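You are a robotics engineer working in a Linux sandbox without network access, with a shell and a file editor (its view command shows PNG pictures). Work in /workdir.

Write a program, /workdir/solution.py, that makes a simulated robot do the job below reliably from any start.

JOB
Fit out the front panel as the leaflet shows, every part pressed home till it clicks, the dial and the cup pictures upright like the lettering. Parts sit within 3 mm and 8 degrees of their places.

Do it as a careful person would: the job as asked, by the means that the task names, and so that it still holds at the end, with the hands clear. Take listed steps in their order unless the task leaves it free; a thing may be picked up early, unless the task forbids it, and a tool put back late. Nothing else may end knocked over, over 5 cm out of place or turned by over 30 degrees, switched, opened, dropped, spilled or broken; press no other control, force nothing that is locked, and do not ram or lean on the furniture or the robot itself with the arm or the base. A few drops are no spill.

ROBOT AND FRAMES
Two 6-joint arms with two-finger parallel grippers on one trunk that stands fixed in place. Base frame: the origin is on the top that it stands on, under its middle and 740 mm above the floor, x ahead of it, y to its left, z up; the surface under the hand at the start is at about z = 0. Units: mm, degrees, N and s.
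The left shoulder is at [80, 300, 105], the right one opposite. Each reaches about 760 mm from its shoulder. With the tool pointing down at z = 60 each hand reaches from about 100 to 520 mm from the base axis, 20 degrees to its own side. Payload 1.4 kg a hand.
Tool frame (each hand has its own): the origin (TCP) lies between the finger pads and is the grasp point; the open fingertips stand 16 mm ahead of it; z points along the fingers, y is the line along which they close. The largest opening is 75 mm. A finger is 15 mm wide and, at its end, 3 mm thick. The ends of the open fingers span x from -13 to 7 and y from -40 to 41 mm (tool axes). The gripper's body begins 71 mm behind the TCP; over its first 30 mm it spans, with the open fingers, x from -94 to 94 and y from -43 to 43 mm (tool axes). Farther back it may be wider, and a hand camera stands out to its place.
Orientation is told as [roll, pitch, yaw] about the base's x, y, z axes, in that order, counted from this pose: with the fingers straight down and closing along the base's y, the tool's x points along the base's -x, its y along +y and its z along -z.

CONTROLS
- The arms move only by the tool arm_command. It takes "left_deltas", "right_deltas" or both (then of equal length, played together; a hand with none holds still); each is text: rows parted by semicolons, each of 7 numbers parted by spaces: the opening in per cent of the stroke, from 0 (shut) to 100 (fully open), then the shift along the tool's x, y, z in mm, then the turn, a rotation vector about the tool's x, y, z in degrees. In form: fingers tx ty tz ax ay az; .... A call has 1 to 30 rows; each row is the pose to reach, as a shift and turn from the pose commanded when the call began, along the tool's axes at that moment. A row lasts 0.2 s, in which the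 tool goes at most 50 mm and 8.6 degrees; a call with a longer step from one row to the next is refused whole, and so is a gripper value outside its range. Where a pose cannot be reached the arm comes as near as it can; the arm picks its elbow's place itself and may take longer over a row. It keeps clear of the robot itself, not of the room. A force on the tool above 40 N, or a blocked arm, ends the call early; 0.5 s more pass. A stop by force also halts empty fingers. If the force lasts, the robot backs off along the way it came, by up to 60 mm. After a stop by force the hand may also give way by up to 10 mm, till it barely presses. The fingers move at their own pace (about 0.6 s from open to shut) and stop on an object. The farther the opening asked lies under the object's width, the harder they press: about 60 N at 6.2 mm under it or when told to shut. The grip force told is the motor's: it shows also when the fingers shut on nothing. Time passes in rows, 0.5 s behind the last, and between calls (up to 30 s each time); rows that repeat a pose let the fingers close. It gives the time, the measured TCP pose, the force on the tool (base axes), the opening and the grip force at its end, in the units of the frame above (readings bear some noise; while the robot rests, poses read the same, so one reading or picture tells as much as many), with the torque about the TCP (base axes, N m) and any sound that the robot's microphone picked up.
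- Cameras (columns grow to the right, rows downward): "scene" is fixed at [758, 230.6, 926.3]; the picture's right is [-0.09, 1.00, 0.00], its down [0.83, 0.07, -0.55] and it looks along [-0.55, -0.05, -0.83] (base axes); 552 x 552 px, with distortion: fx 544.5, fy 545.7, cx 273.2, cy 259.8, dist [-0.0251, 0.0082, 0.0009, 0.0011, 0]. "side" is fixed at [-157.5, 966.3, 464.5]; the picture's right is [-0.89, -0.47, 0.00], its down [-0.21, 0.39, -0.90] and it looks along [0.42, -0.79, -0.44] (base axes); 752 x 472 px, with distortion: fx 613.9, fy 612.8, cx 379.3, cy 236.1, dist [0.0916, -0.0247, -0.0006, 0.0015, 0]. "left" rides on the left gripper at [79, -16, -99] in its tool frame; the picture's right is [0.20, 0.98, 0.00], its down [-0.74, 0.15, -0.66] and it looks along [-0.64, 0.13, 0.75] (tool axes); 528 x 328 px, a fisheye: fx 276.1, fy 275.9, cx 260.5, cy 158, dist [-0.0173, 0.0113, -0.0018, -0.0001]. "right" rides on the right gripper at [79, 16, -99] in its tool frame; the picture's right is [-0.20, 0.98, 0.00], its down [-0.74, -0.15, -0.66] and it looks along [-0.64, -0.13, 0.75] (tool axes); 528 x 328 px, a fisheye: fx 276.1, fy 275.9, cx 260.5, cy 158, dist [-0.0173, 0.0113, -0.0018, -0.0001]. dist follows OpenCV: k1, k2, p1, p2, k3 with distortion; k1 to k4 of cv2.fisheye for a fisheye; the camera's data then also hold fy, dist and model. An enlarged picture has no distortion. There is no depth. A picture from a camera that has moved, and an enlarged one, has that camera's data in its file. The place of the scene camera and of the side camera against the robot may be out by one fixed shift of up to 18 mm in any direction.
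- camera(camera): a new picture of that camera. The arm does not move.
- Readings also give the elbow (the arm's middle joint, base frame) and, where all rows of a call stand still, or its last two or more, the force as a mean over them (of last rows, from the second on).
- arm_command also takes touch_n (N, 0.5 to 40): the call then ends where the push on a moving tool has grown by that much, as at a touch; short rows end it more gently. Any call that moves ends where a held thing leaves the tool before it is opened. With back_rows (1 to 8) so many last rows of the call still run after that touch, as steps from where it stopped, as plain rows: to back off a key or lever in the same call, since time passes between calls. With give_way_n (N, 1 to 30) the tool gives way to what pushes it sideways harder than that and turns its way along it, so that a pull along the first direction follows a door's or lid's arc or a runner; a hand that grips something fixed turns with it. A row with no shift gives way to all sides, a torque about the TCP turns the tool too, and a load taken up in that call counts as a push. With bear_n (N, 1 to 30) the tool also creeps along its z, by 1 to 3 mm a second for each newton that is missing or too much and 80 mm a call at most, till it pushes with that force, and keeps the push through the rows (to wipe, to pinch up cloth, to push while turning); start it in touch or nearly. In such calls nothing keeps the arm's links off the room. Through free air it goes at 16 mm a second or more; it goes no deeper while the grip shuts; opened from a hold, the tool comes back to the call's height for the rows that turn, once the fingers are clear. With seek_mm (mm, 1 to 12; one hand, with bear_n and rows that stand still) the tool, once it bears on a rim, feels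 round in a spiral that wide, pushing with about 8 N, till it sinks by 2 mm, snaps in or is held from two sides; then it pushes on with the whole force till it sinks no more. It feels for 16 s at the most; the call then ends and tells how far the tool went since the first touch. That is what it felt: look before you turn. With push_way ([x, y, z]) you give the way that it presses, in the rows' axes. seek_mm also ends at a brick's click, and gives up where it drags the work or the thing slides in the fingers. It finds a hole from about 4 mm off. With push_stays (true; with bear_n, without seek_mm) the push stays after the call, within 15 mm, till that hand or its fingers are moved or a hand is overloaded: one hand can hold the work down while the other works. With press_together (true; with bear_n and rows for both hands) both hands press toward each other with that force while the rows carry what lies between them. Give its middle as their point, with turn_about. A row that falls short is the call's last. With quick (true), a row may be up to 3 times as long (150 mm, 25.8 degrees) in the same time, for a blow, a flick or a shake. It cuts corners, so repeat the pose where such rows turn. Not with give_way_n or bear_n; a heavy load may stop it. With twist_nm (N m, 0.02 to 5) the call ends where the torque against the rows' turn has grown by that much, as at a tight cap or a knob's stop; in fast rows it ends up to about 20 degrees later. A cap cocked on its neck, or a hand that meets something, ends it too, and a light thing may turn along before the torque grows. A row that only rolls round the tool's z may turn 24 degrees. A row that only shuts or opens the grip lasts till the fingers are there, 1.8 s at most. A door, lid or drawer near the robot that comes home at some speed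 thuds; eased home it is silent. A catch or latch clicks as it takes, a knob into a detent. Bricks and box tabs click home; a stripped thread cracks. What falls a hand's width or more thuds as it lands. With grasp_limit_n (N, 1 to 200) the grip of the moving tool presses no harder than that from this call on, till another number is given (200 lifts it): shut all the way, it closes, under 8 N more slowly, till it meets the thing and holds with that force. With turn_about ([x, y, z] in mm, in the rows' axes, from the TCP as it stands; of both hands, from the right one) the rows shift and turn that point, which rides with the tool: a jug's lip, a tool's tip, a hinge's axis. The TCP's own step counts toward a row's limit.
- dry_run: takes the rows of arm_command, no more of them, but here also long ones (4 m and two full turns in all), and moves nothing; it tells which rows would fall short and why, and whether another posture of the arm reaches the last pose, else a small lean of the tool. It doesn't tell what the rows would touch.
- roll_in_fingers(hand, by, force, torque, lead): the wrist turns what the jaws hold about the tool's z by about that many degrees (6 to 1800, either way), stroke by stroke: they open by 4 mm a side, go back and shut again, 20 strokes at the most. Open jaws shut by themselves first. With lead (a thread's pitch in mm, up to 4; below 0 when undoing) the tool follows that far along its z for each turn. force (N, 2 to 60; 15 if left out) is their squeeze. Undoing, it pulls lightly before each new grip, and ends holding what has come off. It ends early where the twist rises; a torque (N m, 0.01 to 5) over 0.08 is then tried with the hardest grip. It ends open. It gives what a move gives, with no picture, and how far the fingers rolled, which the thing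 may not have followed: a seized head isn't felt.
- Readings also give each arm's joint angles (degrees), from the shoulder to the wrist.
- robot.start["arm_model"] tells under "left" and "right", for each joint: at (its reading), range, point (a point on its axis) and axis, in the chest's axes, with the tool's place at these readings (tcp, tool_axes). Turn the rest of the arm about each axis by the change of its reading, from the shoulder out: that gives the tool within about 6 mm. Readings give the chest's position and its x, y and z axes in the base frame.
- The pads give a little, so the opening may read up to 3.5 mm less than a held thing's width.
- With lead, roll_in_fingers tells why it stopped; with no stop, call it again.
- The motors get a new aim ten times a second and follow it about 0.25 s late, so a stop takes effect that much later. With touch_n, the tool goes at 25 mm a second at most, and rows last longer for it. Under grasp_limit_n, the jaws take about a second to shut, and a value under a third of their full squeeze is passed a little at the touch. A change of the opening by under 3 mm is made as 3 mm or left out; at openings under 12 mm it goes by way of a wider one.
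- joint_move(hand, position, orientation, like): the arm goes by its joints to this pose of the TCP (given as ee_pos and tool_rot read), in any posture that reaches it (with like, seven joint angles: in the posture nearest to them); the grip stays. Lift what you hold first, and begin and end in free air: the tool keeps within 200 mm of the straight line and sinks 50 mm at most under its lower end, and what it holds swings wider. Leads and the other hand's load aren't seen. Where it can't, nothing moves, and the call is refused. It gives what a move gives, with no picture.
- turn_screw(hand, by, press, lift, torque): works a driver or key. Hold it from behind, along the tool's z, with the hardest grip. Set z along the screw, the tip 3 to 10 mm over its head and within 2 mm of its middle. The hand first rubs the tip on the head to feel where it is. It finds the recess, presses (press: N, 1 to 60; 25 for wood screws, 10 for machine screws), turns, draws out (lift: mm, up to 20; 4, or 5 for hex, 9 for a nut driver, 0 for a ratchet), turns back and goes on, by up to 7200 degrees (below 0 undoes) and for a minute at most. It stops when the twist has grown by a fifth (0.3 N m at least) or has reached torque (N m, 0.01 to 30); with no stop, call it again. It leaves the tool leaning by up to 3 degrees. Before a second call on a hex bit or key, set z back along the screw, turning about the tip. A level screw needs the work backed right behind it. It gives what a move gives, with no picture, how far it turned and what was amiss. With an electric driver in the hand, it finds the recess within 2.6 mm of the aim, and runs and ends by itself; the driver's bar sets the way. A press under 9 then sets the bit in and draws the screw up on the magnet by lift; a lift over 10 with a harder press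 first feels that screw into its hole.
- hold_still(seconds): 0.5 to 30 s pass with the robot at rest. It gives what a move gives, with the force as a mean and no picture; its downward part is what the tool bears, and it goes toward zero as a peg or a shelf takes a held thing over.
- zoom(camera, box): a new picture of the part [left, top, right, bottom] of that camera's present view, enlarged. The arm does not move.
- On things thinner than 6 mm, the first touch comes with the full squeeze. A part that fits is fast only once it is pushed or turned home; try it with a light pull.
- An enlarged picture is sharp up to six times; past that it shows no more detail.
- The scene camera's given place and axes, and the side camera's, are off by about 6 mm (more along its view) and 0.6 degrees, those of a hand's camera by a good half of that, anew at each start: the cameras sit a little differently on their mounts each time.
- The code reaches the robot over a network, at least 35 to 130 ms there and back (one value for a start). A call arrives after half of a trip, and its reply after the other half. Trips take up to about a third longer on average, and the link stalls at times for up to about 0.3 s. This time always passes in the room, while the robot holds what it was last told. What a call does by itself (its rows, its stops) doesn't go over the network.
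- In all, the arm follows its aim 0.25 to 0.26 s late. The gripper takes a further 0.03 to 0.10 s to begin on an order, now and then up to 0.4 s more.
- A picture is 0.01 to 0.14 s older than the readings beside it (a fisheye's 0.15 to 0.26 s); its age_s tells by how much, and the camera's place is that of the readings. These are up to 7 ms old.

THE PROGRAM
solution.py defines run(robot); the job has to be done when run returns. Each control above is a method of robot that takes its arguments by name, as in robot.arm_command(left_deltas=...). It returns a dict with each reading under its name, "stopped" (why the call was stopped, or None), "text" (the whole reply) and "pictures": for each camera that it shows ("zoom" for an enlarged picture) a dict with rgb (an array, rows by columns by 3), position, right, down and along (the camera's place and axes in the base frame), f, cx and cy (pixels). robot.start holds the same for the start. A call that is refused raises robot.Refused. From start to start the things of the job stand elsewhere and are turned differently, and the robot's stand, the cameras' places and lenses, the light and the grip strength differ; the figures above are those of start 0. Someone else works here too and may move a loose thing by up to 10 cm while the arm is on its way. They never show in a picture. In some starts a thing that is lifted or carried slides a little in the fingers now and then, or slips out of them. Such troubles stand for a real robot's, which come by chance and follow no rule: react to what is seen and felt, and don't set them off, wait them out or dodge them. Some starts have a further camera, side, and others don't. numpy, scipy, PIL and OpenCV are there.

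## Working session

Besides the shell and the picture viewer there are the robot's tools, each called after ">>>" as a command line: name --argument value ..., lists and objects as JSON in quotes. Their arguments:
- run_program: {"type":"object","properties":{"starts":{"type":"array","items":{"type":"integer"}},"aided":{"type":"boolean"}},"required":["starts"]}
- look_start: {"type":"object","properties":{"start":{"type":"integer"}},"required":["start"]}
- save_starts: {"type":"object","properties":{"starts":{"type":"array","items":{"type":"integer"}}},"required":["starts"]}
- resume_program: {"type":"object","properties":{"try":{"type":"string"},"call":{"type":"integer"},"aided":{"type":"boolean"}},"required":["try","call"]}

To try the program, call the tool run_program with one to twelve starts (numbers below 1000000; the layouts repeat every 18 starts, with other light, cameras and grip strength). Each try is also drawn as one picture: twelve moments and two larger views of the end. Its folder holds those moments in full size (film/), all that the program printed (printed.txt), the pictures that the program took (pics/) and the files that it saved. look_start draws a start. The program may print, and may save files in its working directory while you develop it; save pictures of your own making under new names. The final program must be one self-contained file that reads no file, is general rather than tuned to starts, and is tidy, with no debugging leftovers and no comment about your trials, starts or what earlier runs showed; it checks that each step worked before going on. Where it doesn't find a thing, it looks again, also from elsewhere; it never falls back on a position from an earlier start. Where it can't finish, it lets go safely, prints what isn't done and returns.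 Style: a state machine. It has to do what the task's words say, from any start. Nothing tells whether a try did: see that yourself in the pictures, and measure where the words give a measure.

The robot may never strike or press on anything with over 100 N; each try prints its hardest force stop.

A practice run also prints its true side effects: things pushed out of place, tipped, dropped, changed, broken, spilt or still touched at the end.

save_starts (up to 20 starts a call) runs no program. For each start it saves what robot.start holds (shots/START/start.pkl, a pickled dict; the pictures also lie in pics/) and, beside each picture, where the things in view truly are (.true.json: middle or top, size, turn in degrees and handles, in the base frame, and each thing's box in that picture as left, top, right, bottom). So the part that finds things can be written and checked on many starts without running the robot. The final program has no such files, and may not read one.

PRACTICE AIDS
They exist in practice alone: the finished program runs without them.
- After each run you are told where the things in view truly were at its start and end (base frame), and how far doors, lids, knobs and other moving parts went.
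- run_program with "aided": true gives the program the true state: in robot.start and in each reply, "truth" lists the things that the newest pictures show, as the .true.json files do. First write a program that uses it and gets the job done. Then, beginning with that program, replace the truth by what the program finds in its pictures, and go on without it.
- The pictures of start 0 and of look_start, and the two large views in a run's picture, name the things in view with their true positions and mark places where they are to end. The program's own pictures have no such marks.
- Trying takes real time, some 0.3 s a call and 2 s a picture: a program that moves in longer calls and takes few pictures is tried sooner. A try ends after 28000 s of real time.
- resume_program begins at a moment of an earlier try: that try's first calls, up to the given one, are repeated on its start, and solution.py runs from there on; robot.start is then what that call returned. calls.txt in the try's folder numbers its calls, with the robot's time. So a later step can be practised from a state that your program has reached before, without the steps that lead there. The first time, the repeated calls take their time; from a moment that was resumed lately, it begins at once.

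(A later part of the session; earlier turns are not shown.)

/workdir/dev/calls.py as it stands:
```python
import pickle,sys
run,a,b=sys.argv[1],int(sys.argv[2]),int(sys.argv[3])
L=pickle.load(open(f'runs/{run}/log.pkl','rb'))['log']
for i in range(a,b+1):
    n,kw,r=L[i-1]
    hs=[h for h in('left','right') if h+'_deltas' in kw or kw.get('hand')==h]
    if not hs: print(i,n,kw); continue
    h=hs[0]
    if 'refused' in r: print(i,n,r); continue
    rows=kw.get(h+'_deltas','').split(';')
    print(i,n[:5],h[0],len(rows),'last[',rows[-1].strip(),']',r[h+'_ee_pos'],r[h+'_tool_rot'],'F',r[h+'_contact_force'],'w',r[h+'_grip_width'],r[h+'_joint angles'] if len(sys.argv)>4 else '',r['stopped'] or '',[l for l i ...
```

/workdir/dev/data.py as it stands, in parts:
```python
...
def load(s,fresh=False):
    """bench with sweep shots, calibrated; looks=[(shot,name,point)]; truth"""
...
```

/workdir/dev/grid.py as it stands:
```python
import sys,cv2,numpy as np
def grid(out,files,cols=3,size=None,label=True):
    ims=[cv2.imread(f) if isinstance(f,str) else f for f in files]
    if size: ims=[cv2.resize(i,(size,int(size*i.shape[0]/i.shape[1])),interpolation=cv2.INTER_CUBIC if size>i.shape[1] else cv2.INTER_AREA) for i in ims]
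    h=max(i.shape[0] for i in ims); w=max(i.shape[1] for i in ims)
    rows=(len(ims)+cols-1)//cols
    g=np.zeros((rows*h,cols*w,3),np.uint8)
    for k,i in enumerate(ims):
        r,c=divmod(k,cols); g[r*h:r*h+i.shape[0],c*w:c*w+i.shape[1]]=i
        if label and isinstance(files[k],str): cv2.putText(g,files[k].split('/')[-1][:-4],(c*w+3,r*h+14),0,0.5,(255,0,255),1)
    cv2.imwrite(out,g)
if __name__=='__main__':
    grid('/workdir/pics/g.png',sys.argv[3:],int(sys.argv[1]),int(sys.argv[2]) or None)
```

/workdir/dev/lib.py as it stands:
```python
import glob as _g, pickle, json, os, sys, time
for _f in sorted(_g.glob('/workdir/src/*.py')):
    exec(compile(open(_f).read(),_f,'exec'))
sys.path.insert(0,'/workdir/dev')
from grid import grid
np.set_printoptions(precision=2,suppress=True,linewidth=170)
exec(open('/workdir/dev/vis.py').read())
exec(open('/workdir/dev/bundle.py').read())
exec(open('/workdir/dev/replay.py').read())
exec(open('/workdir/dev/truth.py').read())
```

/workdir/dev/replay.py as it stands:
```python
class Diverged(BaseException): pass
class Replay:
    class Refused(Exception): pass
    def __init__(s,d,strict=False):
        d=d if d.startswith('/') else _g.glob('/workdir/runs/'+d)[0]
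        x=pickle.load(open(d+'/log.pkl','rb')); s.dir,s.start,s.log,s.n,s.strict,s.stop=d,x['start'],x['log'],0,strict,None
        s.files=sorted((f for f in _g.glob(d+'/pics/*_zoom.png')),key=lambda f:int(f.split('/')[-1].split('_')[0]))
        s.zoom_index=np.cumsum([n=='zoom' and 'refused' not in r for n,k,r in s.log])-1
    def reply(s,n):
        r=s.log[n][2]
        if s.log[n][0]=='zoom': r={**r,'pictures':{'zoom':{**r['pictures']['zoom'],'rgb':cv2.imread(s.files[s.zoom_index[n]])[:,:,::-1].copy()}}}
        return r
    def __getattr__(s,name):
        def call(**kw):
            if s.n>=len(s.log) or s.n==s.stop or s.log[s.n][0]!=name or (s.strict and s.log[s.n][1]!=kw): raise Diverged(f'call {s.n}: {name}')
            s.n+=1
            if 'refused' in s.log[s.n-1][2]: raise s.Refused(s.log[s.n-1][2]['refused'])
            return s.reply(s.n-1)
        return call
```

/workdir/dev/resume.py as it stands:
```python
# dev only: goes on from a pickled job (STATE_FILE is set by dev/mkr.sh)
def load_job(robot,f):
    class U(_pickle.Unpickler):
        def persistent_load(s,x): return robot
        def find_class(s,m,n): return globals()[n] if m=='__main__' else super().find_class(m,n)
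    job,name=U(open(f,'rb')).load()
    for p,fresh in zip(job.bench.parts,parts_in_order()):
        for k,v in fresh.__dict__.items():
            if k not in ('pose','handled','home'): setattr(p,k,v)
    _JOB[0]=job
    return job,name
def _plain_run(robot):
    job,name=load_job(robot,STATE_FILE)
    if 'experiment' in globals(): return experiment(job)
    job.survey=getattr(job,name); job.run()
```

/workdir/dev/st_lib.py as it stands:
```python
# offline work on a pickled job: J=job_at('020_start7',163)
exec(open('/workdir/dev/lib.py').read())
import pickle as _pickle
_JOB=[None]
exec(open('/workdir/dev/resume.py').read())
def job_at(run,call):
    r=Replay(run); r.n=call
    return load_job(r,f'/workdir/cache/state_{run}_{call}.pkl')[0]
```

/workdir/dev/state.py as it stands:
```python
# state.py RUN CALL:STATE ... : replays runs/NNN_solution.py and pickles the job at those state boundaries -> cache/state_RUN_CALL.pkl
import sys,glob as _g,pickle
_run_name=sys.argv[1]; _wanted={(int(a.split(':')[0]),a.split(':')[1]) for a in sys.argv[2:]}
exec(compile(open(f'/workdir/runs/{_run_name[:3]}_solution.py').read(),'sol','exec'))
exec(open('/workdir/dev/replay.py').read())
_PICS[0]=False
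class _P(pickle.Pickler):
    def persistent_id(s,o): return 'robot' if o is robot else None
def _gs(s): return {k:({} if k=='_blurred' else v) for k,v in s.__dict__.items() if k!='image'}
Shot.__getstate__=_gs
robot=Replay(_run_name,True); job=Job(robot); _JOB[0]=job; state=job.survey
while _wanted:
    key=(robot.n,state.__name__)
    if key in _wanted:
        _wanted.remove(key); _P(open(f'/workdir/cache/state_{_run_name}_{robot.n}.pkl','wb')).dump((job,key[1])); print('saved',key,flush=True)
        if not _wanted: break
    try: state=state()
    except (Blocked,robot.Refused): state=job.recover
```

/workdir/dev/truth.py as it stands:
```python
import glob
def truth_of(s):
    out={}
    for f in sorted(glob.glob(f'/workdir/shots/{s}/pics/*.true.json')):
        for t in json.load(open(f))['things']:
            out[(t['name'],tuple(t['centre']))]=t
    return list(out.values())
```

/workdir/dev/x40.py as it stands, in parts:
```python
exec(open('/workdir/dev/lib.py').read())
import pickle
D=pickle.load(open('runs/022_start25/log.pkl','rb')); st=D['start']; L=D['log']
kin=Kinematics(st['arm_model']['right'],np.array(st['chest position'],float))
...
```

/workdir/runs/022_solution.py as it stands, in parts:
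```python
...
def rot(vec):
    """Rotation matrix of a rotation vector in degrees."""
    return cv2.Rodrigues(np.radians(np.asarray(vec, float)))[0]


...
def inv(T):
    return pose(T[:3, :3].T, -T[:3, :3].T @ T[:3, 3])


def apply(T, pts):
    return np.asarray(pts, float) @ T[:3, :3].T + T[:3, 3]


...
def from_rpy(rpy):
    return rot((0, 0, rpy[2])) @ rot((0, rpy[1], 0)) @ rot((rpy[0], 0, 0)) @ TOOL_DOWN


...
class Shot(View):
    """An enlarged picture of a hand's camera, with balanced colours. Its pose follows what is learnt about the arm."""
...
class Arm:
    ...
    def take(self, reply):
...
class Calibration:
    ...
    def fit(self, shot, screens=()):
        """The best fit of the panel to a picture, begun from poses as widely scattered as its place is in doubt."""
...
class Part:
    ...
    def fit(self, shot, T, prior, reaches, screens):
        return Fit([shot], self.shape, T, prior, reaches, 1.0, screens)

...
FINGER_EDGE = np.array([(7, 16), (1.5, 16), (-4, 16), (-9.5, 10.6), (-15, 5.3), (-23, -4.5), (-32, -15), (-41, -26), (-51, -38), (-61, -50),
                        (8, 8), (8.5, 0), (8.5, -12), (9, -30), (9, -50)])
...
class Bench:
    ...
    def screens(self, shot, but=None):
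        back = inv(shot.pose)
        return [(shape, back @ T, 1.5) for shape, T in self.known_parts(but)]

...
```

```bash
cd /workdir && python3 dev/grid.py 3 520 runs/022_start33/v0{75,76,91}.jpg runs/022_start33/v{110,118,120}.jpg; python3 dev/calls.py 022_start33 354 360 j| grep -v zoom | cut -c1-220;  python3 dev/calls.py 022_start33 520 530 j| grep -v zoom | cut -c1-220; sed -n 1,127p src/e_models.py | grep -n -A14 "def lens_shape"
```

```text
354 arm_c r 7 last[ 0.000 0.302 0.022 0.208 0.041 -0.060 -0.148 ] [194.4, -338.7, 69.9] [0.7, 43.2, -107.3] F [-0.6, -1.4, -0.9] w 16.0 [-63.4, 3.0, 0.0, 136.1, 74.5, 61.1, 35.3]  []
356 arm_c r 11 last[ 0.000 -9.078 -0.467 9.958 -0.000 -0.000 0.000 ] [194.7, -338.8, 64.7] [0.3, 43.9, -107.9] F [-1.4, -2.4, 6.0] w 16.0 [-63.6, 4.4, 0.0, 136.7, 73.3, 60.8, 35.2]  []
357 arm_c r 30 last[ 0.000 -9.870 0.183 2.914 0.211 -2.252 -0.908 ] [194.3, -339.8, 59.7] [1.1, 43.0, -106.8] F [-1.1, -2.2, 6.9] w 16.0 [-63.4, 4.5, 0.0, 137.2, 71.7, 61.1, 35.0]  []
358 arm_c r 4 last[ 0.000 11.963 0.583 -7.044 -0.311 2.334 0.653 ] [194.6, -339.9, 60.2] [1.2, 43.1, -107.0] F [0.4, 0.4, -0.1] w 16.0 [-63.5, 4.5, 0.0, 137.1, 71.8, 61.0, 35.1]  []
360 arm_c r 7 last[ 0.000 8.748 -0.103 -8.578 0.095 -0.084 0.257 ] [195.5, -339.7, 72.2] [1.1, 43.0, -107.1] F [-0.2, -0.2, -1.7] w 16.0 [-63.3, 2.6, 0.0, 135.7, 74.9, 61.0, 35.4]  []
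520 arm_c r 7 last[ 0.000 -0.159 0.330 -0.059 0.061 -0.011 0.676 ] [196.1, -339.2, 70.3] [0.7, 35.2, -93.1] F [-0.5, -0.7, -0.7] w 16.2 [-53.3, 1.6, 0.0, 131.3, 75.2, 67.8, 34.4]  []
522 arm_c r 10 last[ 0.000 -7.311 -0.360 11.099 0.040 -0.007 -0.035 ] [196.2, -339.5, 58.6] [0.8, 35.2, -93.2] F [-0.7, 0.9, 0.2] w 16.2 [-53.5, 3.0, 0.0, 132.9, 72.1, 67.7, 34.3]  []
523 arm_c r 5 last[ 0.000 -4.303 -0.023 5.892 -0.472 0.109 -0.148 ] [196.5, -339.6, 58.5] [1.5, 35.6, -93.1] F [0.5, -1.3, 8.7] w 16.2 [-53.9, 3.1, 0.0, 133.1, 71.9, 67.2, 33.8]  []
524 arm_c r 6 last[ 0.000 -11.045 -1.926 8.028 1.036 -2.240 0.029 ] [196.5, -339.9, 57.1] [1.5, 35.2, -92.8] F [-1.8, -1.3, 14.7] w 16.2 [-53.7, 3.1, 0.0, 133.2, 71.5, 67.4, 33.9]  []
525 arm_c r 4 last[ 0.000 14.823 2.267 -15.389 -1.161 2.331 -0.051 ] [196.8, -339.0, 58.9] [1.5, 35.5, -93.0] F [-0.2, -0.4, 0.3] w 16.2 [-53.8, 3.0, 0.0, 133.1, 72.0, 67.2, 33.9]  []
527 arm_c r 2 last[ 0.000 0.936 0.430 -0.656 -0.143 0.101 0.098 ] [196.9, -339.0, 58.9] [1.5, 35.5, -92.9] F [-0.3, -1.1, -0.7] w 16.2 [-53.7, 3.0, 0.0, 133.1, 72.0, 67.2, 33.9]  []
528 arm_c r 3 last[ 30.933 0.000 0.000 0.000 0.000 0.000 0.000 ] [196.9, -339.1, 58.9] [1.6, 35.5, -93.0] F [0.3, -1.1, -1.5] w 23.0 [-53.8, 3.0, 0.0, 133.1, 72.0, 67.2, 33.9]  []
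529 arm_c r 6 last[ 30.933 6.831 0.419 -9.826 -0.104 -0.006 -0.003 ] [197.2, -339.5, 69.8] [1.8, 35.3, -93.0] F [0.1, 0.0, -0.9] w 23.0 [-53.9, 1.5, 0.0, 131.6, 74.7, 67.1, 34.0]  []
530 arm_c r 4 last[ 30.933 12.383 0.847 -18.069 -0.203 -0.203 -0.008 ] [198.1, -341.0, 92.0] [2.1, 35.0, -92.9] F [1.0, -0.4, -0.8] w 23.0 [-53.9, -1.1, 0.0, 128.2, 80.1, 67.1, 34.0]  []
58:def lens_shape(tone):
59-    return Shape([Solid("black", lathe([(9, -17), (11.5, -15.5), (11.5, 3)], 16)),
60-                  Solid("chrome", lathe([(18, 3), (18, 4.8)], 16), outlined=False),
61-                  Solid(tone, lathe([(16.5, 4.8), (16.5, 14.2), (11.9, 16.3), (5, 17)], 16))])
62-
63-
64-def rocker_shape():
65-    def paddle(side):
66-        foot = rect(21, 14, 7.5, 0, 7 * side)
67-        return Solid("red", [foot, np.array([[x, y, 14 + 2.5 * abs(y) / 14] for x, y, _ in foot])])
68-    flange = [bevelled(24.3, 32.2, 3.5, 0.01), bevelled(26.8, 34.7, 4.75, 1.25), bevelled(26.8, 34.7, 6.25, 1.25), bevelled(24.3, 32.2, 7.5, 0.01)]
69-    return Shape([Solid("black", [rect(18.8, 26.8, -16.4), rect(21.2, 29.2, -15.2), rect(21.2, 29.2, 3.5)]),
70-                  Solid("black", flange), paddle(1), paddle(-1)])
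71-
72-
```

View /workdir/pics/g.png

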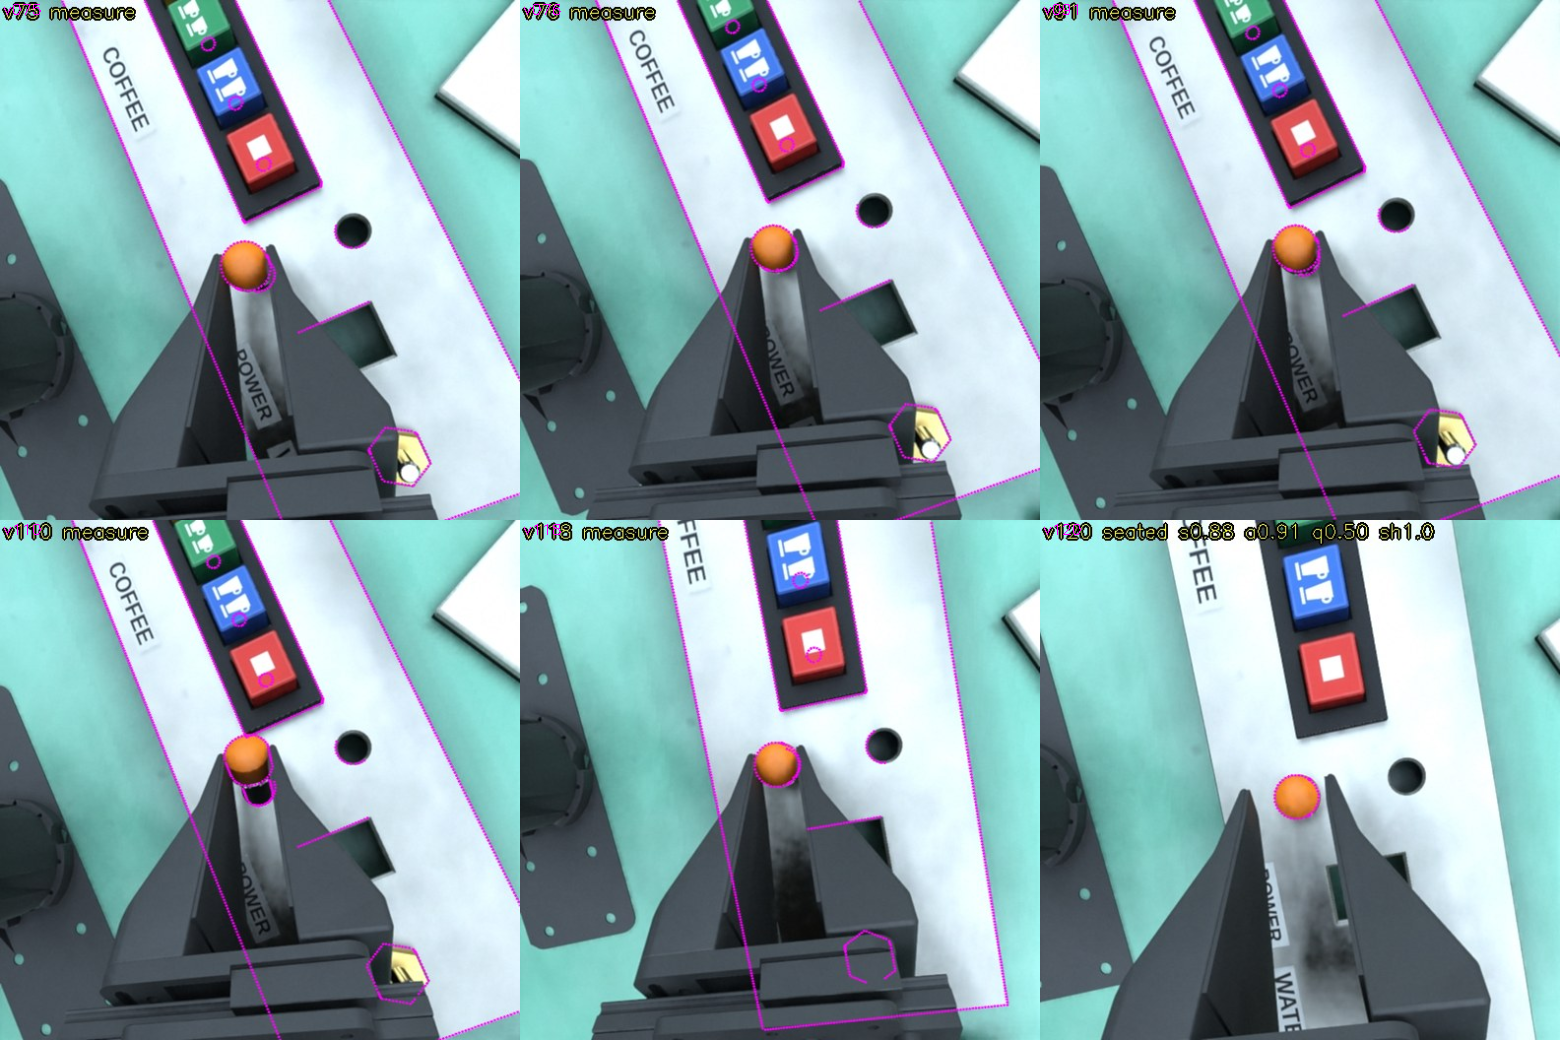

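```bash
cd /workdir && W=200 dev/lg 022_start30 "measure|height|lower|hold|plan|rub|press|seated|==" 470 667 | sed 's/measure //; s/ cal .* v/ v/' | grep -v -E "== (align|insert)" | awk '{ if ($2=="height") printf "h%s ",$3; else if ($2=="rub") printf "rub "; else printf "\n%s ",$0}' | cut -c1-170; grep "== check" runs/022_start33/debug.txt | sed -n 7p
```

```text
470 p0.92/209 s0.74 a0.71 q0.28 sh0.9 foot [-3.9 3.7 38.5] rot [0.2 0.1 -0. ] at [-2.5 -0.1 20.5] v72 
476 p0.91/213 s0.72 a0.73 q0.29 sh0.9 foot [0. -2. 26.] rot [0.4 -0.7 -0. ] at [-2.4 -0. 20.5] v73 
481 p0.92/215 s0.80 a0.78 q0.34 sh0.9 foot [0.9 -0.5 25.1] rot [0.1 0.1 -0. ] at [-2.4 -0. 20.5] v74 h25.13 h19.76 rub h17.91 
485 p0.92/219 s0.76 a0.82 q0.33 sh0.9 foot [2.2 1.6 20.4] rot [-1.2 1.9 0. ] at [-2.1 0. 20.6] v75 h20.38 
485 lower 0.27 
487 p0.92/213 s0.69 a0.69 q0.26 sh0.9 foot [1.6 -1.1 25.1] rot [-0.1 0.8 0. ] at [-2.6 -0.1 21.5] v76 
492 p0.92/218 s0.77 a0.74 q0.31 sh0.9 foot [1.3 0.6 26.2] rot [0.6 1.2 0. ] at [-2.6 -0.1 21.4] v77 
497 p0.92/215 s0.79 a0.78 q0.33 sh0.9 foot [0.6 -0.6 25.4] rot [0.6 0.6 -0. ] at [-2.2 -0. 20.9] v78 h25.40 h20.21 rub h17.89 
501 p0.92/225 s0.72 a0.83 q0.33 sh0.9 foot [1.6 1. 20.8] rot [-0.7 2.2 -0. ] at [-1.9 0. 21. ] v79 h20.74 
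501 lower 0.52 
503 p0.92/216 s0.65 a0.70 q0.25 sh0.9 foot [0.8 -1.5 23.1] rot [0.4 0.4 0. ] at [-2.6 -0.1 22.4] v80 
508 p0.92/212 s0.58 a0.63 q0.20 sh0.9 foot [-1.5 -2.3 25.6] rot [0.1 -0.2 0. ] at [-2.1 -0. 21.5] v81 h25.57 h20.34 rub h18.33 
512 p0.92/214 s0.72 a0.80 q0.31 sh0.9 foot [-0.8 0. 19.5] rot [-0.9 1. 0. ] at [-2.6 -0.1 22.6] v82 h19.45 
512 lower -0.38 
514 p0.92/214 s0.76 a0.76 q0.31 sh0.9 foot [-0.8 -2.8 25.7] rot [0.2 0.2 0. ] at [-3.1 -0.2 23.5] v83 
519 p0.92/218 s0.67 a0.72 q0.26 sh0.9 foot [2.6 1.9 26.8] rot [-0.1 2.5 0. ] at [-2.7 -0.1 22.7] v84 
524 p0.92/220 s0.66 a0.66 q0.23 sh0.9 foot [2.3 1.8 24.4] rot [-0.3 2.4 0. ] at [-2.7 -0.2 22.9] v85 
529 p0.92/219 s0.72 a0.80 q0.32 sh0.9 foot [1.9 0.5 25.6] rot [-0.1 1.7 0. ] at [-2.5 -0.1 22.3] v86 h25.58 h18.57 rub h16.26 
533 p0.91/224 s0.63 a0.70 q0.24 sh0.9 foot [3.6 3.8 17.7] rot [-1.1 2.7 0. ] at [-2.7 -0.1 23.4] v87 h17.71 
533 lower -1.60 
535 p0.92/220 s0.63 a0.71 q0.25 sh0.9 foot [3.6 0.8 27.8] rot [0.5 1.9 0. ] at [-2.4 -0. 22.8] v88 
540 p0.91/218 s0.58 a0.68 q0.22 sh0.9 foot [1.8 -2.9 25.4] rot [0.4 0.2 0. ] at [-2.3 -0. 22.7] v89 
545 p0.92/218 s0.58 a0.70 q0.22 sh0.9 foot [1.8 -2.7 25.6] rot [0.8 0.2 0. ] at [-2.3 -0. 22.6] v90 
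550 p0.92/219 s0.61 a0.74 q0.24 sh0.9 foot [2.6 -1.8 26.1] rot [0.7 0.8 0. ] at [-2.4 0. 22.8] v91 h26.09 h18.63 rub h15.26 
554 p0.92/221 s0.53 a0.73 q0.21 sh0.9 foot [5.7 5.4 17.1] rot [-1.1 3.1 0. ] at [-2.2 0.1 23.1] v92 h17.11 
554 lower -2.02 
556 p0.91/223 s0.54 a0.75 q0.23 sh0.9 foot [5. 0.8 28.2] rot [0.6 1.7 0. ] at [-1.3 0.3 21.4] v93 
561 p0.93/210 s0.55 a0.70 q0.22 sh0.9 foot [-1.4 -0.1 24.4] rot [0.5 -0.3 -0. ] at [-1.3 0.3 21.5] v94 
565 p0.92/210 s0.54 a0.69 q0.21 sh0.9 foot [-1.4 0.1 25. ] rot [0.7 -0.4 -0. ] at [-1.3 0.3 21.4] v95 
570 p0.91/214 s0.54 a0.69 q0.21 sh0.9 foot [-0.1 1.8 26.9] rot [0.8 0.5 -0. ] at [-1.3 0.3 21.4] v96 
570 == mistrust orange lens right t 1078.30 
572 hold False None w 16.10 off [-0.2 -0. -0.1 -0.1 0. -0. ] at [-1.3 0.3 21.4] v97 
572 == carry orange lens right t 1080.70 
572 plan seat tilt 35.92 [284.2 90.8 49.1] rel 1.94 
574 p0.92/215 None foot [-1.6 0.2 43.9] rot [0.3 0.5 0. ] at [-1.3 0.3 21.4] v98 
574 == mistrust orange lens right t 1082.60 
576 hold False None w 16.10 off [-0.2 -0. -0.1 -0.1 0. -0. ] at [-1.3 0.3 21.4] v99 
576 == carry orange lens right t 1085.00 
576 plan stop tilt 40.10 [134.6 45. 24.2] rel 0.00 
577 == look_down orange lens right t 1095.00 
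578 hold False None w 16.10 off [-0.2 -0. -0.1 -0.1 0. -0. ] at [-1.3 0.3 21.4] v100 
578 == set_down orange lens right t 1095.00 
585 == seek orange lens right t 1106.80 
587 == approach orange lens right t 1110.20 
589 == seek orange lens right t 1114.40 
591 == approach orange lens right t 1118.30 
593 == grasp orange lens right t 1122.50 
599 hold False None w 16.30 off [0. 0. 0. 0. 0. 0.] at [-4.1 0. 19.3] v105 
599 == carry orange lens right t 1131.00 
599 plan seat tilt 36.44 [269.2 100.8 48.9] rel 3.30 
601 p0.95/198 s0.79 a0.84 q0.38 sh1.0 foot [-3.8 3.4 44. ] rot [-0.5 -0.6 0. ] at [-2.7 -0. 15.5] v106 
602 == carry orange lens right t 1138.00 
602 plan seat tilt 36.46 [281.7 96.5 45.1] rel 5.67 
605 p0.90/219 s0.74 a0.82 q0.34 sh1.0 foot [-1.9 2.9 38.8] rot [0.1 -0.9 0. ] at [-2.6 -0. 15.5] v107 
611 p0.92/215 s0.74 a0.84 q0.36 sh1.0 foot [-0.2 -0.9 22.2] rot [0.2 -0.1 0. ] at [-2.5 -0. 15.5] v108 
614 p0.91/219 s0.70 a0.78 q0.31 sh1.0 foot [0.6 -0.4 24.4] rot [0.4 0.3 0. ] at [-2.6 -0. 15.6] v109 h24.45 h15.36 rub h4.75 h4.75 
618 press 4 F [0.6 1. 5.2] enc [-0.2 0.6 3.8] clicks 2 w 16.30 
620 p0.92/182 s0.79 a0.81 q0.37 sh1.0 foot [0.6 0.2 5.4] rot [0.1 0.9 0. ] at [-2.8 -0.1 15.8] v110 h5.40 
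624 == check orange lens right t 1182.00 
625 p0.92/222 v111 
625 seated s0.87 a0.82 q0.45 sh1.0 [0.1 3.9 0.8 0. ] [-0. -0. 3.9] clicks 0 v112 
625 == press orange lens right t 1182.00 
627 p0.98/289 v113 
632 press 9 F [-0.8 -1.2 13.8] enc [-1.6 0.3 15.8] clicks 3 w 0.00 heard: snap 
635 == check orange lens right t 1198.40 
636 p0.98/208 v114 
636 seated s0.88 a0.65 q0.40 sh1.0 [0.4 2.2 1.9 0. ] [0.4 0.2 2.2] clicks 1 v115 
636 == next_part orange lens right t 1198.40 
636 == approach green lens right t 1198.40 
638 == grasp green lens right t 1202.50 
645 hold True s0.94 a0.89 q0.63 sh1.0 w 16.10 off [0.5 0.1 0.2 0.2 -2.8 -0.2] at [10.3 0.1 17.7] v117 
645 == carry green lens right t 1213.20 
645 plan seat tilt 48.65 [227.9 104.2 50.5] rel 0.93 
647 p0.75/205 s0.77 a0.76 q0.44 sh1.0 foot [0.3 -1.4 40.3] rot [-0.2 -0.9 -0. ] at [10.3 0.1 17.8] v118 
653 p0.74/205 s0.78 a0.73 q0.43 sh1.0 foot [1. 0.6 25.5] rot [-0.7 -0.3 -0. ] at [10.3 0.1 17.8] v119 
656 p0.75/205 s0.80 a0.75 q0.45 sh1.0 foot [1. 0.3 26. ] rot [-0.8 -0.4 -0. ] at [10.3 0.1 17.8] v120 h25.98 h18.65 rub h3.23 h3.23 h2.46 
660 press 9 F [-3.6 -0.9 15.3] enc [-2.6 3.7 -1.6] clicks 3 w 15.90 
661 press 15 F [-3.3 -1.5 21.4] enc [-4.5 5.8 -5. ] clicks 4 w 16.10 heard: snap 
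666 == check green lens right t 1256.30 
667 p0.75/205 v121 
667 seated s0.81 a0.89 q0.51 sh0.6 [0.3 0.1 2.8 0. ] [-0.2 -0.2 0.1] clicks 1 v122 
667 == next_part green lens right t 1256.30 
667 == approach rocker right t 1256.30 
530 == check orange lens right t 973.50
```

```bash
cd /workdir && time python3 dev/state.py 022_start33 530:check; cat src/l_sight.py | sed -n '/^class Hold/,$p'; sed -n '/def finger_shape/,/^def /p' src/e_models.py
```

```text
saved (530, 'check')
class Hold:
    """A part in the fingers; local is its pose in the tool's frame. Their pads have turned it square to them."""
    DOUBT, SLID = np.array([1.2, 0.25, 0.65, 1.0, 4.0, 1.0]), np.array([4.8, 0.5, 4.0, 3.0, 30.0, 3.0])
    SCATTER = np.random.default_rng(2).normal(size=(40, 6)) * (2.5, 0, 2.5, 0, 8, 0) * np.linspace(0.7, 3, 40)[:, None]

    def __init__(self, arm, part):
        self.arm, self.part, self.sighting, self.trusted = arm, part, None, True
        local = inv(arm.tool()) @ part.pose
        bearing = math.degrees(math.atan2(local[1, 1], local[1, 0]))
        height = apply(inv(local), (2, 0, 16 - part.depth))[2]
        nearest, self.width, z = min(part.pinches, key=lambda pinch: abs(wrap(2 * (pinch[0] - bearing))) + abs(pinch[2] - height))
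        bearing += 0 if part.round else wrap(2 * (nearest - bearing)) / 2
        R = align(local[:3, :3] @ rot((0, 0, bearing)) @ EX, EY) @ local[:3, :3]
        self.local = self.expected = pose(R, apply(local, EZ * z) * (1, 0, 1) - R[:, 2] * z)

    @property
    def firm(self):
        return self.width - 6 < self.arm.width < self.width + 6

    @property
    def pose(self):
        return self.arm.tool() @ self.local

    @property
    def foot(self):
        return apply(self.local, EZ * self.part.shape.verts[:, 2].min())

    def screen(self):
        return self.part.shape, inv(self.arm.mount) @ self.local, 1.0

    def see(self, shot, screens=()):
        """Finds the part in a picture, also where it has slid in the fingers; tells whether it did.

        Seen end-on, a part shows too little of its tilt for that to be refined.
        """
        eye, screens = inv(self.arm.mount), [shot.hand(0.5), *screens]
        end_on = between(self.arm.mount[:3, 3] - self.local[:3, 3], self.local[:3, 2]) < self.part.end_on

        def fit(start, doubt, pivoted=False):
            doubt = np.minimum(doubt, [9, 9, 9, 0.7, 0.7, 0.7]) if end_on and not pivoted else doubt
            return Sighting(shot, self.part, eye @ start, near(eye @ self.expected, doubt, eye[:3, :3]), screens)
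        best = fit(self.local, self.DOUBT)
        if not best.sure or self.sighting is None or best.quality < 0.8 * self.sighting.quality:
            for k, step in enumerate(self.SCATTER):
                if k >= 6 and best.sure or best.quality > 0.7:
                    break
                start = pose(rot(step[3:]) @ self.local[:3, :3], self.local[:3, 3] + step[:3])
                other = fit(start, self.DOUBT if k < 6 else self.SLID, k >= 12)
                best = max(best, other, key=lambda s: s.evidence) if k < 12 or other.good else best
        if best.fair:
            mm, degrees = apart(self.arm.mount @ best.local, self.expected if self.sighting is None else self.local)
            if mm > (4.5 if self.sighting is None else 1.5) or degrees > 8:
                best = fit(self.arm.mount @ best.local, self.SLID, degrees > 8)
                self.expected = self.arm.mount @ best.local
            self.local, self.sighting = self.arm.mount @ best.local, best
        return best.fair

    def lower(self, mm):
        """Takes in that the part is so much lower than it seemed, and so farther along the line of sight."""
        ray = self.local[:3, 3] - self.arm.mount[:3, 3]
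        self.local = self.expected = shift(*ray * mm / -(self.arm.tool()[2, :3] @ ray)) @ self.local


def search(shot, part, point, reach, screens, floor=None):
    """The best sighting of a part that lies within about reach mm of a point; None if that is out of view.

    It lies on the mat or a board, unless the height of another floor is given.
    """
    back, eye = inv(shot.pose), shot.pose[:3, 3]
    if apply(back, point)[2] < 30 or eye[2] < point[2] + 30:
        return None
    window, found = Window(shot, apply(back, point), reach + part.shape.radius + 4, part.shape.radius / 15, screens), []
    for up in part.rests + part.leans:
        for yaw in range(0, 360, 360 if part.round and abs(up[2]) > 0.99 else 15):
            T = part.resting(up, yaw, EZ * (floor or BOARD_TOP / 2))
            T[:3, 3] = eye + (point - eye) * (T[2, 3] - eye[2]) / (point[2] - eye[2])
            score, ray = window.slide(part.shape, back @ T)
            ray = shot.pose[:3, :3] @ ray
            T[:3, 3] = eye + ray * (T[2, 3] - eye[2]) / min(ray[2], -1.0)
            found.append((score, T))
    starts = []
    for _, T in sorted(found, key=lambda x: -x[0]):
        if len(starts) < part.tries and all(part.turned_by(T, other) > 25 for other in starts):
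            starts.append(T)
    rough = sorted((Sighting(shot, part, back @ T, near(back @ T, (6, 6, 4, 12, 12, 20), back[:3, :3]), screens) for T in starts), key=lambda s: -s.evidence)
    return rough[0] if rough[0].agreement < 0.4 else best_lying(rough[:part.tries // 3 + 1], screens, floor)


def best_lying(rough, screens, floor=None):
    """The best of these sightings once each is made to lie on something, flat or leaning."""
    shot, part = rough[0].shot, rough[0].part
    boards, sightings = boards_around(shot, rough[0], screens), []
    for T in [s.pose for s in rough]:
        flat = pose(part.nearest_rest(T[:3, :3]), T[:3, 3])
        if apart(flat, T)[1] < 20:
            sightings.append(lying(shot, part, flat, floor or floor_under(part, flat, T[:3, 3], boards), True, screens))
        if apart(flat, T)[1] > 4:
            corner = apply(T, part.shape.verts[(part.shape.verts @ T[2, :3]).argmin()])
            sightings.append(lying(shot, part, T, floor or floor_under(part, T, corner, boards), False, screens))
    return max(sightings, key=lambda s: s.evidence)


def boards_around(shot, sighting, screens):
    """The outlines on the bench of the white boards near a part; they are convex, so their hulls reach on under it."""
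    span, back = np.arange(-60.0, 61.0), inv(shot.pose)
    pts = np.dstack([*np.meshgrid(span + sighting.pose[0, 3], span + sighting.pose[1, 3]), np.full((121, 121), BOARD_TOP)])
    seen = apply(back, pts)
    white = likeness(colour_features(shot.sample(shot.pixels(seen))), "steel") > 0.5
    white &= shot.shows(seen, [*screens, (sighting.part.shape, sighting.local, 1.5)])
    outlines = cv2.findContours(cv2.morphologyEx(white.astype(np.uint8), cv2.MORPH_OPEN, np.ones((4, 4))), cv2.RETR_EXTERNAL, cv2.CHAIN_APPROX_SIMPLE)[0]
    return [(cv2.convexHull(o) + pts[0, 0, :2]).astype(np.float32) for o in outlines if cv2.contourArea(o) > 500]


def floor_under(part, T, foot, boards):
    """Whether a part bears on a board or the mat at this foot; near a board's edge its apparent size decides."""
    inside = max([cv2.pointPolygonTest(board, foot[:2].tolist(), True) for board in boards] + [-99.0])
    lowest = apply(T, part.shape.verts)[:, 2].min()
    return BOARD_TOP * (np.clip(lowest - 2.5, -5, 5) / 6 + inside / (0.5 * part.shape.radius) > 0)


def lying(shot, part, T, floor, flat, screens):
    """A sighting of a part that stands on a floor, about as at pose T. One that lies flat counts for more."""
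    back, eye = inv(shot.pose), shot.pose[:3, 3]
    doubt = (0.8 if floor <= BOARD_TOP else 4.0) + max(0.0, math.hypot(*(eye - shot.arm.kin.base)[:2]) - 420) / 30

    def drop(T):
        return (part.shape.verts @ T[2, :3]).min()
    start = back @ pose(T[:3, :3], eye + (T[:3, 3] - eye) * (floor - drop(T) - eye[2]) / (T[2, 3] - eye[2]))
    loose = near(start, (9, 9, 9, 0.7, 0.7, 20) if flat else (9, 9, 9, 10, 10, 20), back[:3, :3])

    def prior(local):
        placed = shot.pose @ local
        return np.append(loose(local), (placed[2, 3] + drop(T if flat else placed) - floor) / doubt)
    sighting = Sighting(shot, part, start, prior, screens, (8, 5, 4, 3))
    sighting.flat, sighting.floor = flat, floor
    sighting.evidence += 1.0 * flat * sighting.fit.count
    return sighting
def finger_shape(opening):
    """Both fingers and the plate that carries them, in the tool's frame."""
    def ring(side, z):
        front, rear = np.interp(z, [-62, 10.3, 16], [9.4, 8.2, 7.1]), np.interp(z, [-62, -50.4, 5.3, 16], [-70, -61, -15, -4])
        inner, outer = np.interp(z, [-50.4, -12, 16], [2.7, 0.7, -0.2]), np.interp(z, [-50.4, -12, 16], [21.9, 6.3, 2.0])
        return rect(front - rear, outer - inner, z, (front + rear) / 2, side * (opening + inner + outer) / 2)
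    solids = [Solid("dark", [rect(100, 130, z, -44) for z in (-100, -62)], outlined=False)]
    for side in (-1, 1):
        solids += [Solid("dark", [ring(side, z) for z in (-62, -50.4)], outlined=False),
                   Solid("dark", [ring(side, z) for z in (-50.4, -12)]), Solid("dark", [ring(side, z) for z in (-12, 5.3, 10.3, 16)])]
    return Shape(solids)


PANEL_TOP, BOARD_TOP = 34.0, 8.0
SOCKET_X, SHAFT_X = [-67.0, -36.0, -5.0, 26.0, 57.0], [-190.0, 190.0]


def panel_shape():
real	1m15.433s
user	1m21.628s
sys	0m1.195s
```

```bash
cd /workdir && cat > dev/x41.py <<'E'
exec(open('/workdir/dev/st_lib.py').read())
J=job_at('022_start33',530); b=J.bench; arm=J.arm; r=J.robot
for n in (359,367,409,425,526):
    r.n=n-1; shot=Shot(r.reply(n-1)['pictures']['zoom'],arm)
    arm.take(r.log[n-2][2]); shot=Shot(r.reply(n-1)['pictures']['zoom'],arm)
    f=b.calibration.fit(shot,b.screens(shot,J.part)); P=arm.mount@f.T
    print(n,round(f.support,2),'shaft top in tool',apply(P,[190,0,20]),'hex top',apply(P,[190,0,5]),'tcp in panel',inv(P)[:3,3],'w',arm.width)
    T=inv(P); pts=np.array([[x,y,z] for x,z in FINGER_EDGE for y in (-9,9)]+[[-90,y,z] for y in(-35,35) for z in(-62,-75)])
    h=apply(T,pts); k=h[:,2].argsort()[:4]; print('   lowest',pts[k].tolist(),h[k,2])
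E
python3 dev/x41.py
```

```text
359 0.97 shaft top in tool [-55.65  44.51 -42.65] hex top [-66.15  44.58 -31.93] tcp in panel [111.12 -24.49  28.68] w 16.0
   lowest [[-90.0, 35.0, -62.0], [-90.0, -35.0, -62.0], [-15.0, 9.0, 5.3], [-4.0, 9.0, 16.0]] [ 9.84 10.16 14.36 14.41]
367 0.98 shaft top in tool [-56.5   45.04 -43.4 ] hex top [-66.92  45.01 -32.61] tcp in panel [109.85 -24.84  27.94] w 16.2
   lowest [[-90.0, -35.0, -62.0], [-90.0, 35.0, -62.0], [-4.0, -9.0, 16.0], [-4.0, 9.0, 16.0]] [ 9.94 10.08 13.64 13.67]
409 0.98 shaft top in tool [-56.51  44.95 -42.94] hex top [-67.08  44.95 -32.3 ] tcp in panel [110.04 -23.99  29.37] w 16.0
   lowest [[-90.0, 35.0, -62.0], [-90.0, -35.0, -62.0], [-15.0, 9.0, 5.3], [-15.0, -9.0, 5.3]] [ 9.92  9.93 15.04 15.04]
425 0.98 shaft top in tool [-57.12  45.95 -42.67] hex top [-67.74  45.71 -32.07] tcp in panel [109.66 -25.48  29.55] w 16.0
   lowest [[-90.0, -35.0, -62.0], [-90.0, 35.0, -62.0], [-15.0, -9.0, 5.3], [-9.5, -9.0, 10.6]] [ 9.08 10.21 15.04 15.19]
526 0.99 shaft top in tool [-68.72  23.86 -41.78] hex top [-77.69  23.78 -29.75] tcp in panel [109.34 -21.82  27.45] w 16.2
   lowest [[-4.0, -9.0, 16.0], [-4.0, 9.0, 16.0], [-9.5, -9.0, 10.6], [-9.5, 9.0, 10.6]] [12.19 12.28 13.23 13.33]
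```

```bash
cd /workdir && cat > dev/ins_table.py <<'E'
exec(open('/workdir/dev/lib.py').read())
import re,glob
pat=sys.argv[1:] or ['02*']
for d in sorted(sum((glob.glob(f'runs/{p}_start*') for p in pat),[])):
    try: L=pickle.load(open(d+'/log.pkl','rb'))['log']; lines=open(d+'/debug.txt').read().splitlines()
    except Exception: continue
    yaw=None; cur=None
    for l in lines+['0 == end']:
        w=l.replace('[',' ').replace(']',' ').split()
        if w[1]=='panel': yaw=float(w[5])
        if w[1]=='plan' and w[2]=='seat': rel=float(w[-1])
        if w[1]=='==' and cur: 
            if cur['name'] in ('orange lens','green lens','rocker right','rocker left') and (cur['press'] or min(cur['h'])<18.5):
                print(d[5:],cur['n'],cur['name'][:6],'tilt %+3.0f bear %4.0f rel %.1f'%(cur['tilt'],cur['bear'],rel),'h',' '.join('%.1f'%h for h in dict.fromkeys(cur['h'][1:])),cur['press'],'snap' if cur['snap'] else '','->',w[2])
            cur=None
        if w[1]=='==' and w[2]=='insert':
            n=int(w[0]); hand=w[-3]; r=L[n][2]
            R=rot((0,0,-yaw))@from_rpy(r[hand+'_tool_rot'])
            cur=dict(n=n,name=' '.join(w[3:5]),tilt=np.sign(R[2,0])*np.degrees(np.arccos(-R[2,2])),bear=np.degrees(np.arctan2(-R[1,2],-R[0,2])),h=[],press=[],snap=False)
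        if cur and w[1]=='height': cur['h'].append(float(w[2]))
        if cur and w[1]=='press': cur['press']=[w[2],w[6]]
        if cur and 'snap' in l: cur['snap']=True
E
python3 dev/ins_table.py | sort -k3,3 -k7,7n | sed 's/_start/ /' | cut -c1-130
```

```text
022 26 420 green  tilt +37 bear  -41 rel 1.9 h 12.1 4.4 ['21', '24.4'] snap -> check
022 33 573 green  tilt +35 bear  -32 rel 4.4 h 12.3 12.2 ['4', '16.8']  -> check
021 33 914 green  tilt +40 bear  -12 rel 8.0 h 18.5 7.8 5.1 ['4', '2.7']  -> check
020 3 544 green  tilt +36 bear    3 rel 4.0 h 13.6 12.1 ['4', '16.8']  -> check
021 31 431 green  tilt +41 bear   15 rel 2.5 h 13.2 6.1 ['4', '11.4']  -> check
020 14 500 green  tilt +43 bear   17 rel 3.7 h 11.9 9.1 ['4', '12.6']  -> check
021 29 391 green  tilt +35 bear   23 rel 2.7 h 12.9 3.7 ['4', '5.7']  -> check
022 25 760 green  tilt +34 bear   30 rel 2.3 h 14.9 4.8 ['15', '17.'] snap -> check
021 22 616 green  tilt +39 bear   38 rel 2.8 h 13.0 4.3 ['4', '6.2']  -> check
022 24 366 green  tilt +37 bear   44 rel 1.9 h 20.3 3.2 4.1 ['15', '19.6'] snap -> check
022 28 435 green  tilt +43 bear   45 rel 2.3 h 13.8 5.3 4.2 ['32', '32.5']  -> check
022 30 656 green  tilt -47 bear  124 rel 0.9 h 18.6 3.2 2.5 ['15', '21.4'] snap -> check
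020 9 555 green  tilt +54 bear  137 rel 5.6 h 19.9 6.2 9.3 ['4', '10.3']  -> check
021 20 371 green  tilt +43 bear  138 rel 2.7 h 10.7 2.9 ['4', '4.7']  -> check
020 1 389 green  tilt +38 bear  139 rel 3.3 h 20.1 6.1 4.1 ['4', '6.8']  -> check
020 0 398 green  tilt +42 bear  150 rel 8.4 h 13.3 6.1 ['4', '4.6']  -> check
022 30 481 orange tilt +41 bear -137 rel 1.9 h 19.8 17.9 20.4 []  -> align
022 30 497 orange tilt +41 bear -137 rel 1.9 h 20.2 17.9 20.7 []  -> align
022 30 508 orange tilt +40 bear -137 rel 1.9 h 20.3 18.3 19.4 []  -> align
022 30 529 orange tilt +42 bear -137 rel 1.9 h 18.6 16.3 17.7 []  -> align
022 30 550 orange tilt +42 bear -137 rel 1.9 h 18.6 15.3 17.1 []  -> align
022 30 614 orange tilt +41 bear -136 rel 5.7 h 15.4 4.8 5.4 ['4', '5.2']  -> check
021 22 564 orange tilt +46 bear -112 rel 1.1 h 19.8 4.0 3.9 5.1 ['32', '34.7']  -> check
022 24 319 orange tilt +35 bear  -88 rel 1.9 h 12.4 3.6 3.5 ['15', '19.3']  -> check
021 20 328 orange tilt +36 bear  -66 rel 3.2 h 13.7 6.1 ['4', '7.6']  -> check
022 33 404 orange tilt +42 bear  -17 rel 5.3 h 13.8 16.0 ['4', '16.2']  -> align
022 33 363 orange tilt +43 bear  -16 rel 5.3 h 17.3 16.9 17.8 []  -> align
022 33 421 orange tilt +44 bear  -16 rel 5.3 h 18.2 17.9 18.8 []  -> align
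022 33 355 orange tilt +44 bear  -15 rel 5.3 h 20.6 15.4 15.9 []  -> align
021 33 366 orange tilt +46 bear  -12 rel 6.3 h 18.2 17.7 18.6 []  -> align
022 26 394 orange tilt +39 bear  -12 rel 2.0 h 12.4 4.7 ['26', '27.5'] snap -> check
021 33 856 orange tilt +40 bear  -10 rel 1.7 h 17.6 11.1 7.4 2.1 ['4', '3.7']  -> check
022 33 521 orange tilt +35 bear   -1 rel 4.8 h 13.7 14.1 ['4', '14.7']  -> check
021 31 383 orange tilt -45 bear    0 rel 1.9 h 15.0 6.3 5.2 ['29', '36.2']  -> check
020 14 456 orange tilt +38 bear    3 rel 3.9 h 13.4 12.5 ['4', '17.9']  -> check
021 33 469 orange tilt +38 bear    4 rel 4.0 h 18.9 18.4 19.1 []  -> align
021 33 498 orange tilt +38 bear    4 rel 4.0 h 18.2 17.9 18.6 []  -> align
020 14 417 orange tilt +42 bear    6 rel 8.3 h 17.9 16.8 17.9 []  -> mistrust
020 14 336 orange tilt +43 bear    7 rel 8.3 h 17.8 16.7 17.6 []  -> align
020 14 369 orange tilt +42 bear    7 rel 8.3 h 18.2 17.5 18.3 []  -> align
020 14 382 orange tilt +42 bear    7 rel 8.3 h 19.2 18.1 19.5 []  -> align
021 29 334 orange tilt +38 bear   26 rel 7.3 h 14.9 5.0 ['4', '2.8']  -> check
022 25 695 orange tilt +37 bear   27 rel 5.4 h 14.7 11.9 ['4', '13.']  -> check
022 28 365 orange tilt +35 bear   29 rel 7.0 h 22.2 9.0 9.7 ['4', '8.8']  -> check
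021 33 772 orange tilt +33 bear   30 rel 5.2 h 16.1 11.1 11.7 ['4', '11.6']  -> check
021 33 741 orange tilt +34 bear   31 rel 5.2 h 18.9 17.8 17.6 []  -> align
021 33 756 orange tilt +34 bear   31 rel 5.2 h 18.6 17.1 16.8 []  -> align
020 1 350 orange tilt +46 bear   57 rel 2.7 h 15.4 6.7 8.2 ['4', '11.2']  -> check
020 0 347 orange tilt +38 bear   58 rel 1.6 h 21.1 4.5 5.5 ['21', '25.'] snap -> check
020 9 508 orange tilt +33 bear  126 rel 10.6 h 14.1 9.1 ['4', '7.7']  -> check
020 3 498 orange tilt -48 bear  140 rel 1.8 h 20.2 2.1 2.6 ['9', '13.9'] snap -> check
020 0 470 rocker tilt -41 bear -179 rel 4.3 h 17.6 16.5 17.9 []  -> align
022 25 836 rocker tilt +35 bear -176 rel 4.0 h 12.3 5.1 ['4', '7.2']  -> check
022 28 537 rocker tilt  -2 bear  -56 rel 4.0 h 17.8 7.5 3.7 ['4', '6.1']  -> check
022 30 704 rocker tilt +36 bear   -4 rel 6.7 h 14.5 7.7 ['4', '6.9']  -> check
022 28 503 rocker tilt -54 bear   -2 rel 5.1 h 15.7 15.3 14.7 []  -> align
022 33 625 rocker tilt +35 bear   -0 rel 6.3 h 13.1 8.0 ['4', '7.']  -> check
020 14 543 rocker tilt +47 bear    1 rel 7.6 h 18.5 9.2 9.5 ['4', '4.']  -> check
021 33 969 rocker tilt +37 bear    2 rel 6.3 h 18.5 7.7 7.9 ['4', '7.2']  -> check
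021 20 445 rocker tilt -48 bear    3 rel 4.8 h 16.5 6.0 2.6 ['4', '7.']  -> check
020 3 586 rocker tilt +24 bear    7 rel 7.3 h 13.4 7.9 ['4', '6.8']  -> check
021 29 454 rocker tilt +48 bear    7 rel 8.3 h 14.9 11.4 ['4', '9.3']  -> check
020 9 640 rocker tilt  -1 bear   84 rel 4.8 h 13.2 4.9 ['4', '6.8']  -> check
021 22 678 rocker tilt  -5 bear   85 rel 2.9 h 13.5 3.5 ['4', '7.7']  -> check
021 31 499 rocker tilt  +2 bear  120 rel 4.2 h 11.2 3.8 ['4', '8.']  -> check
022 26 458 rocker tilt -40 bear  176 rel 6.0 h 17.6 9.1 5.9 ['4', '7.1']  -> check
020 0 514 rocker tilt -41 bear  179 rel 4.3 h 17.4 9.3 4.0 ['4', '7.3']  -> check
022 24 411 rocker tilt -37 bear  180 rel 0.0 h 12.6 4.1 ['21', '27.4'] snap -> check
```

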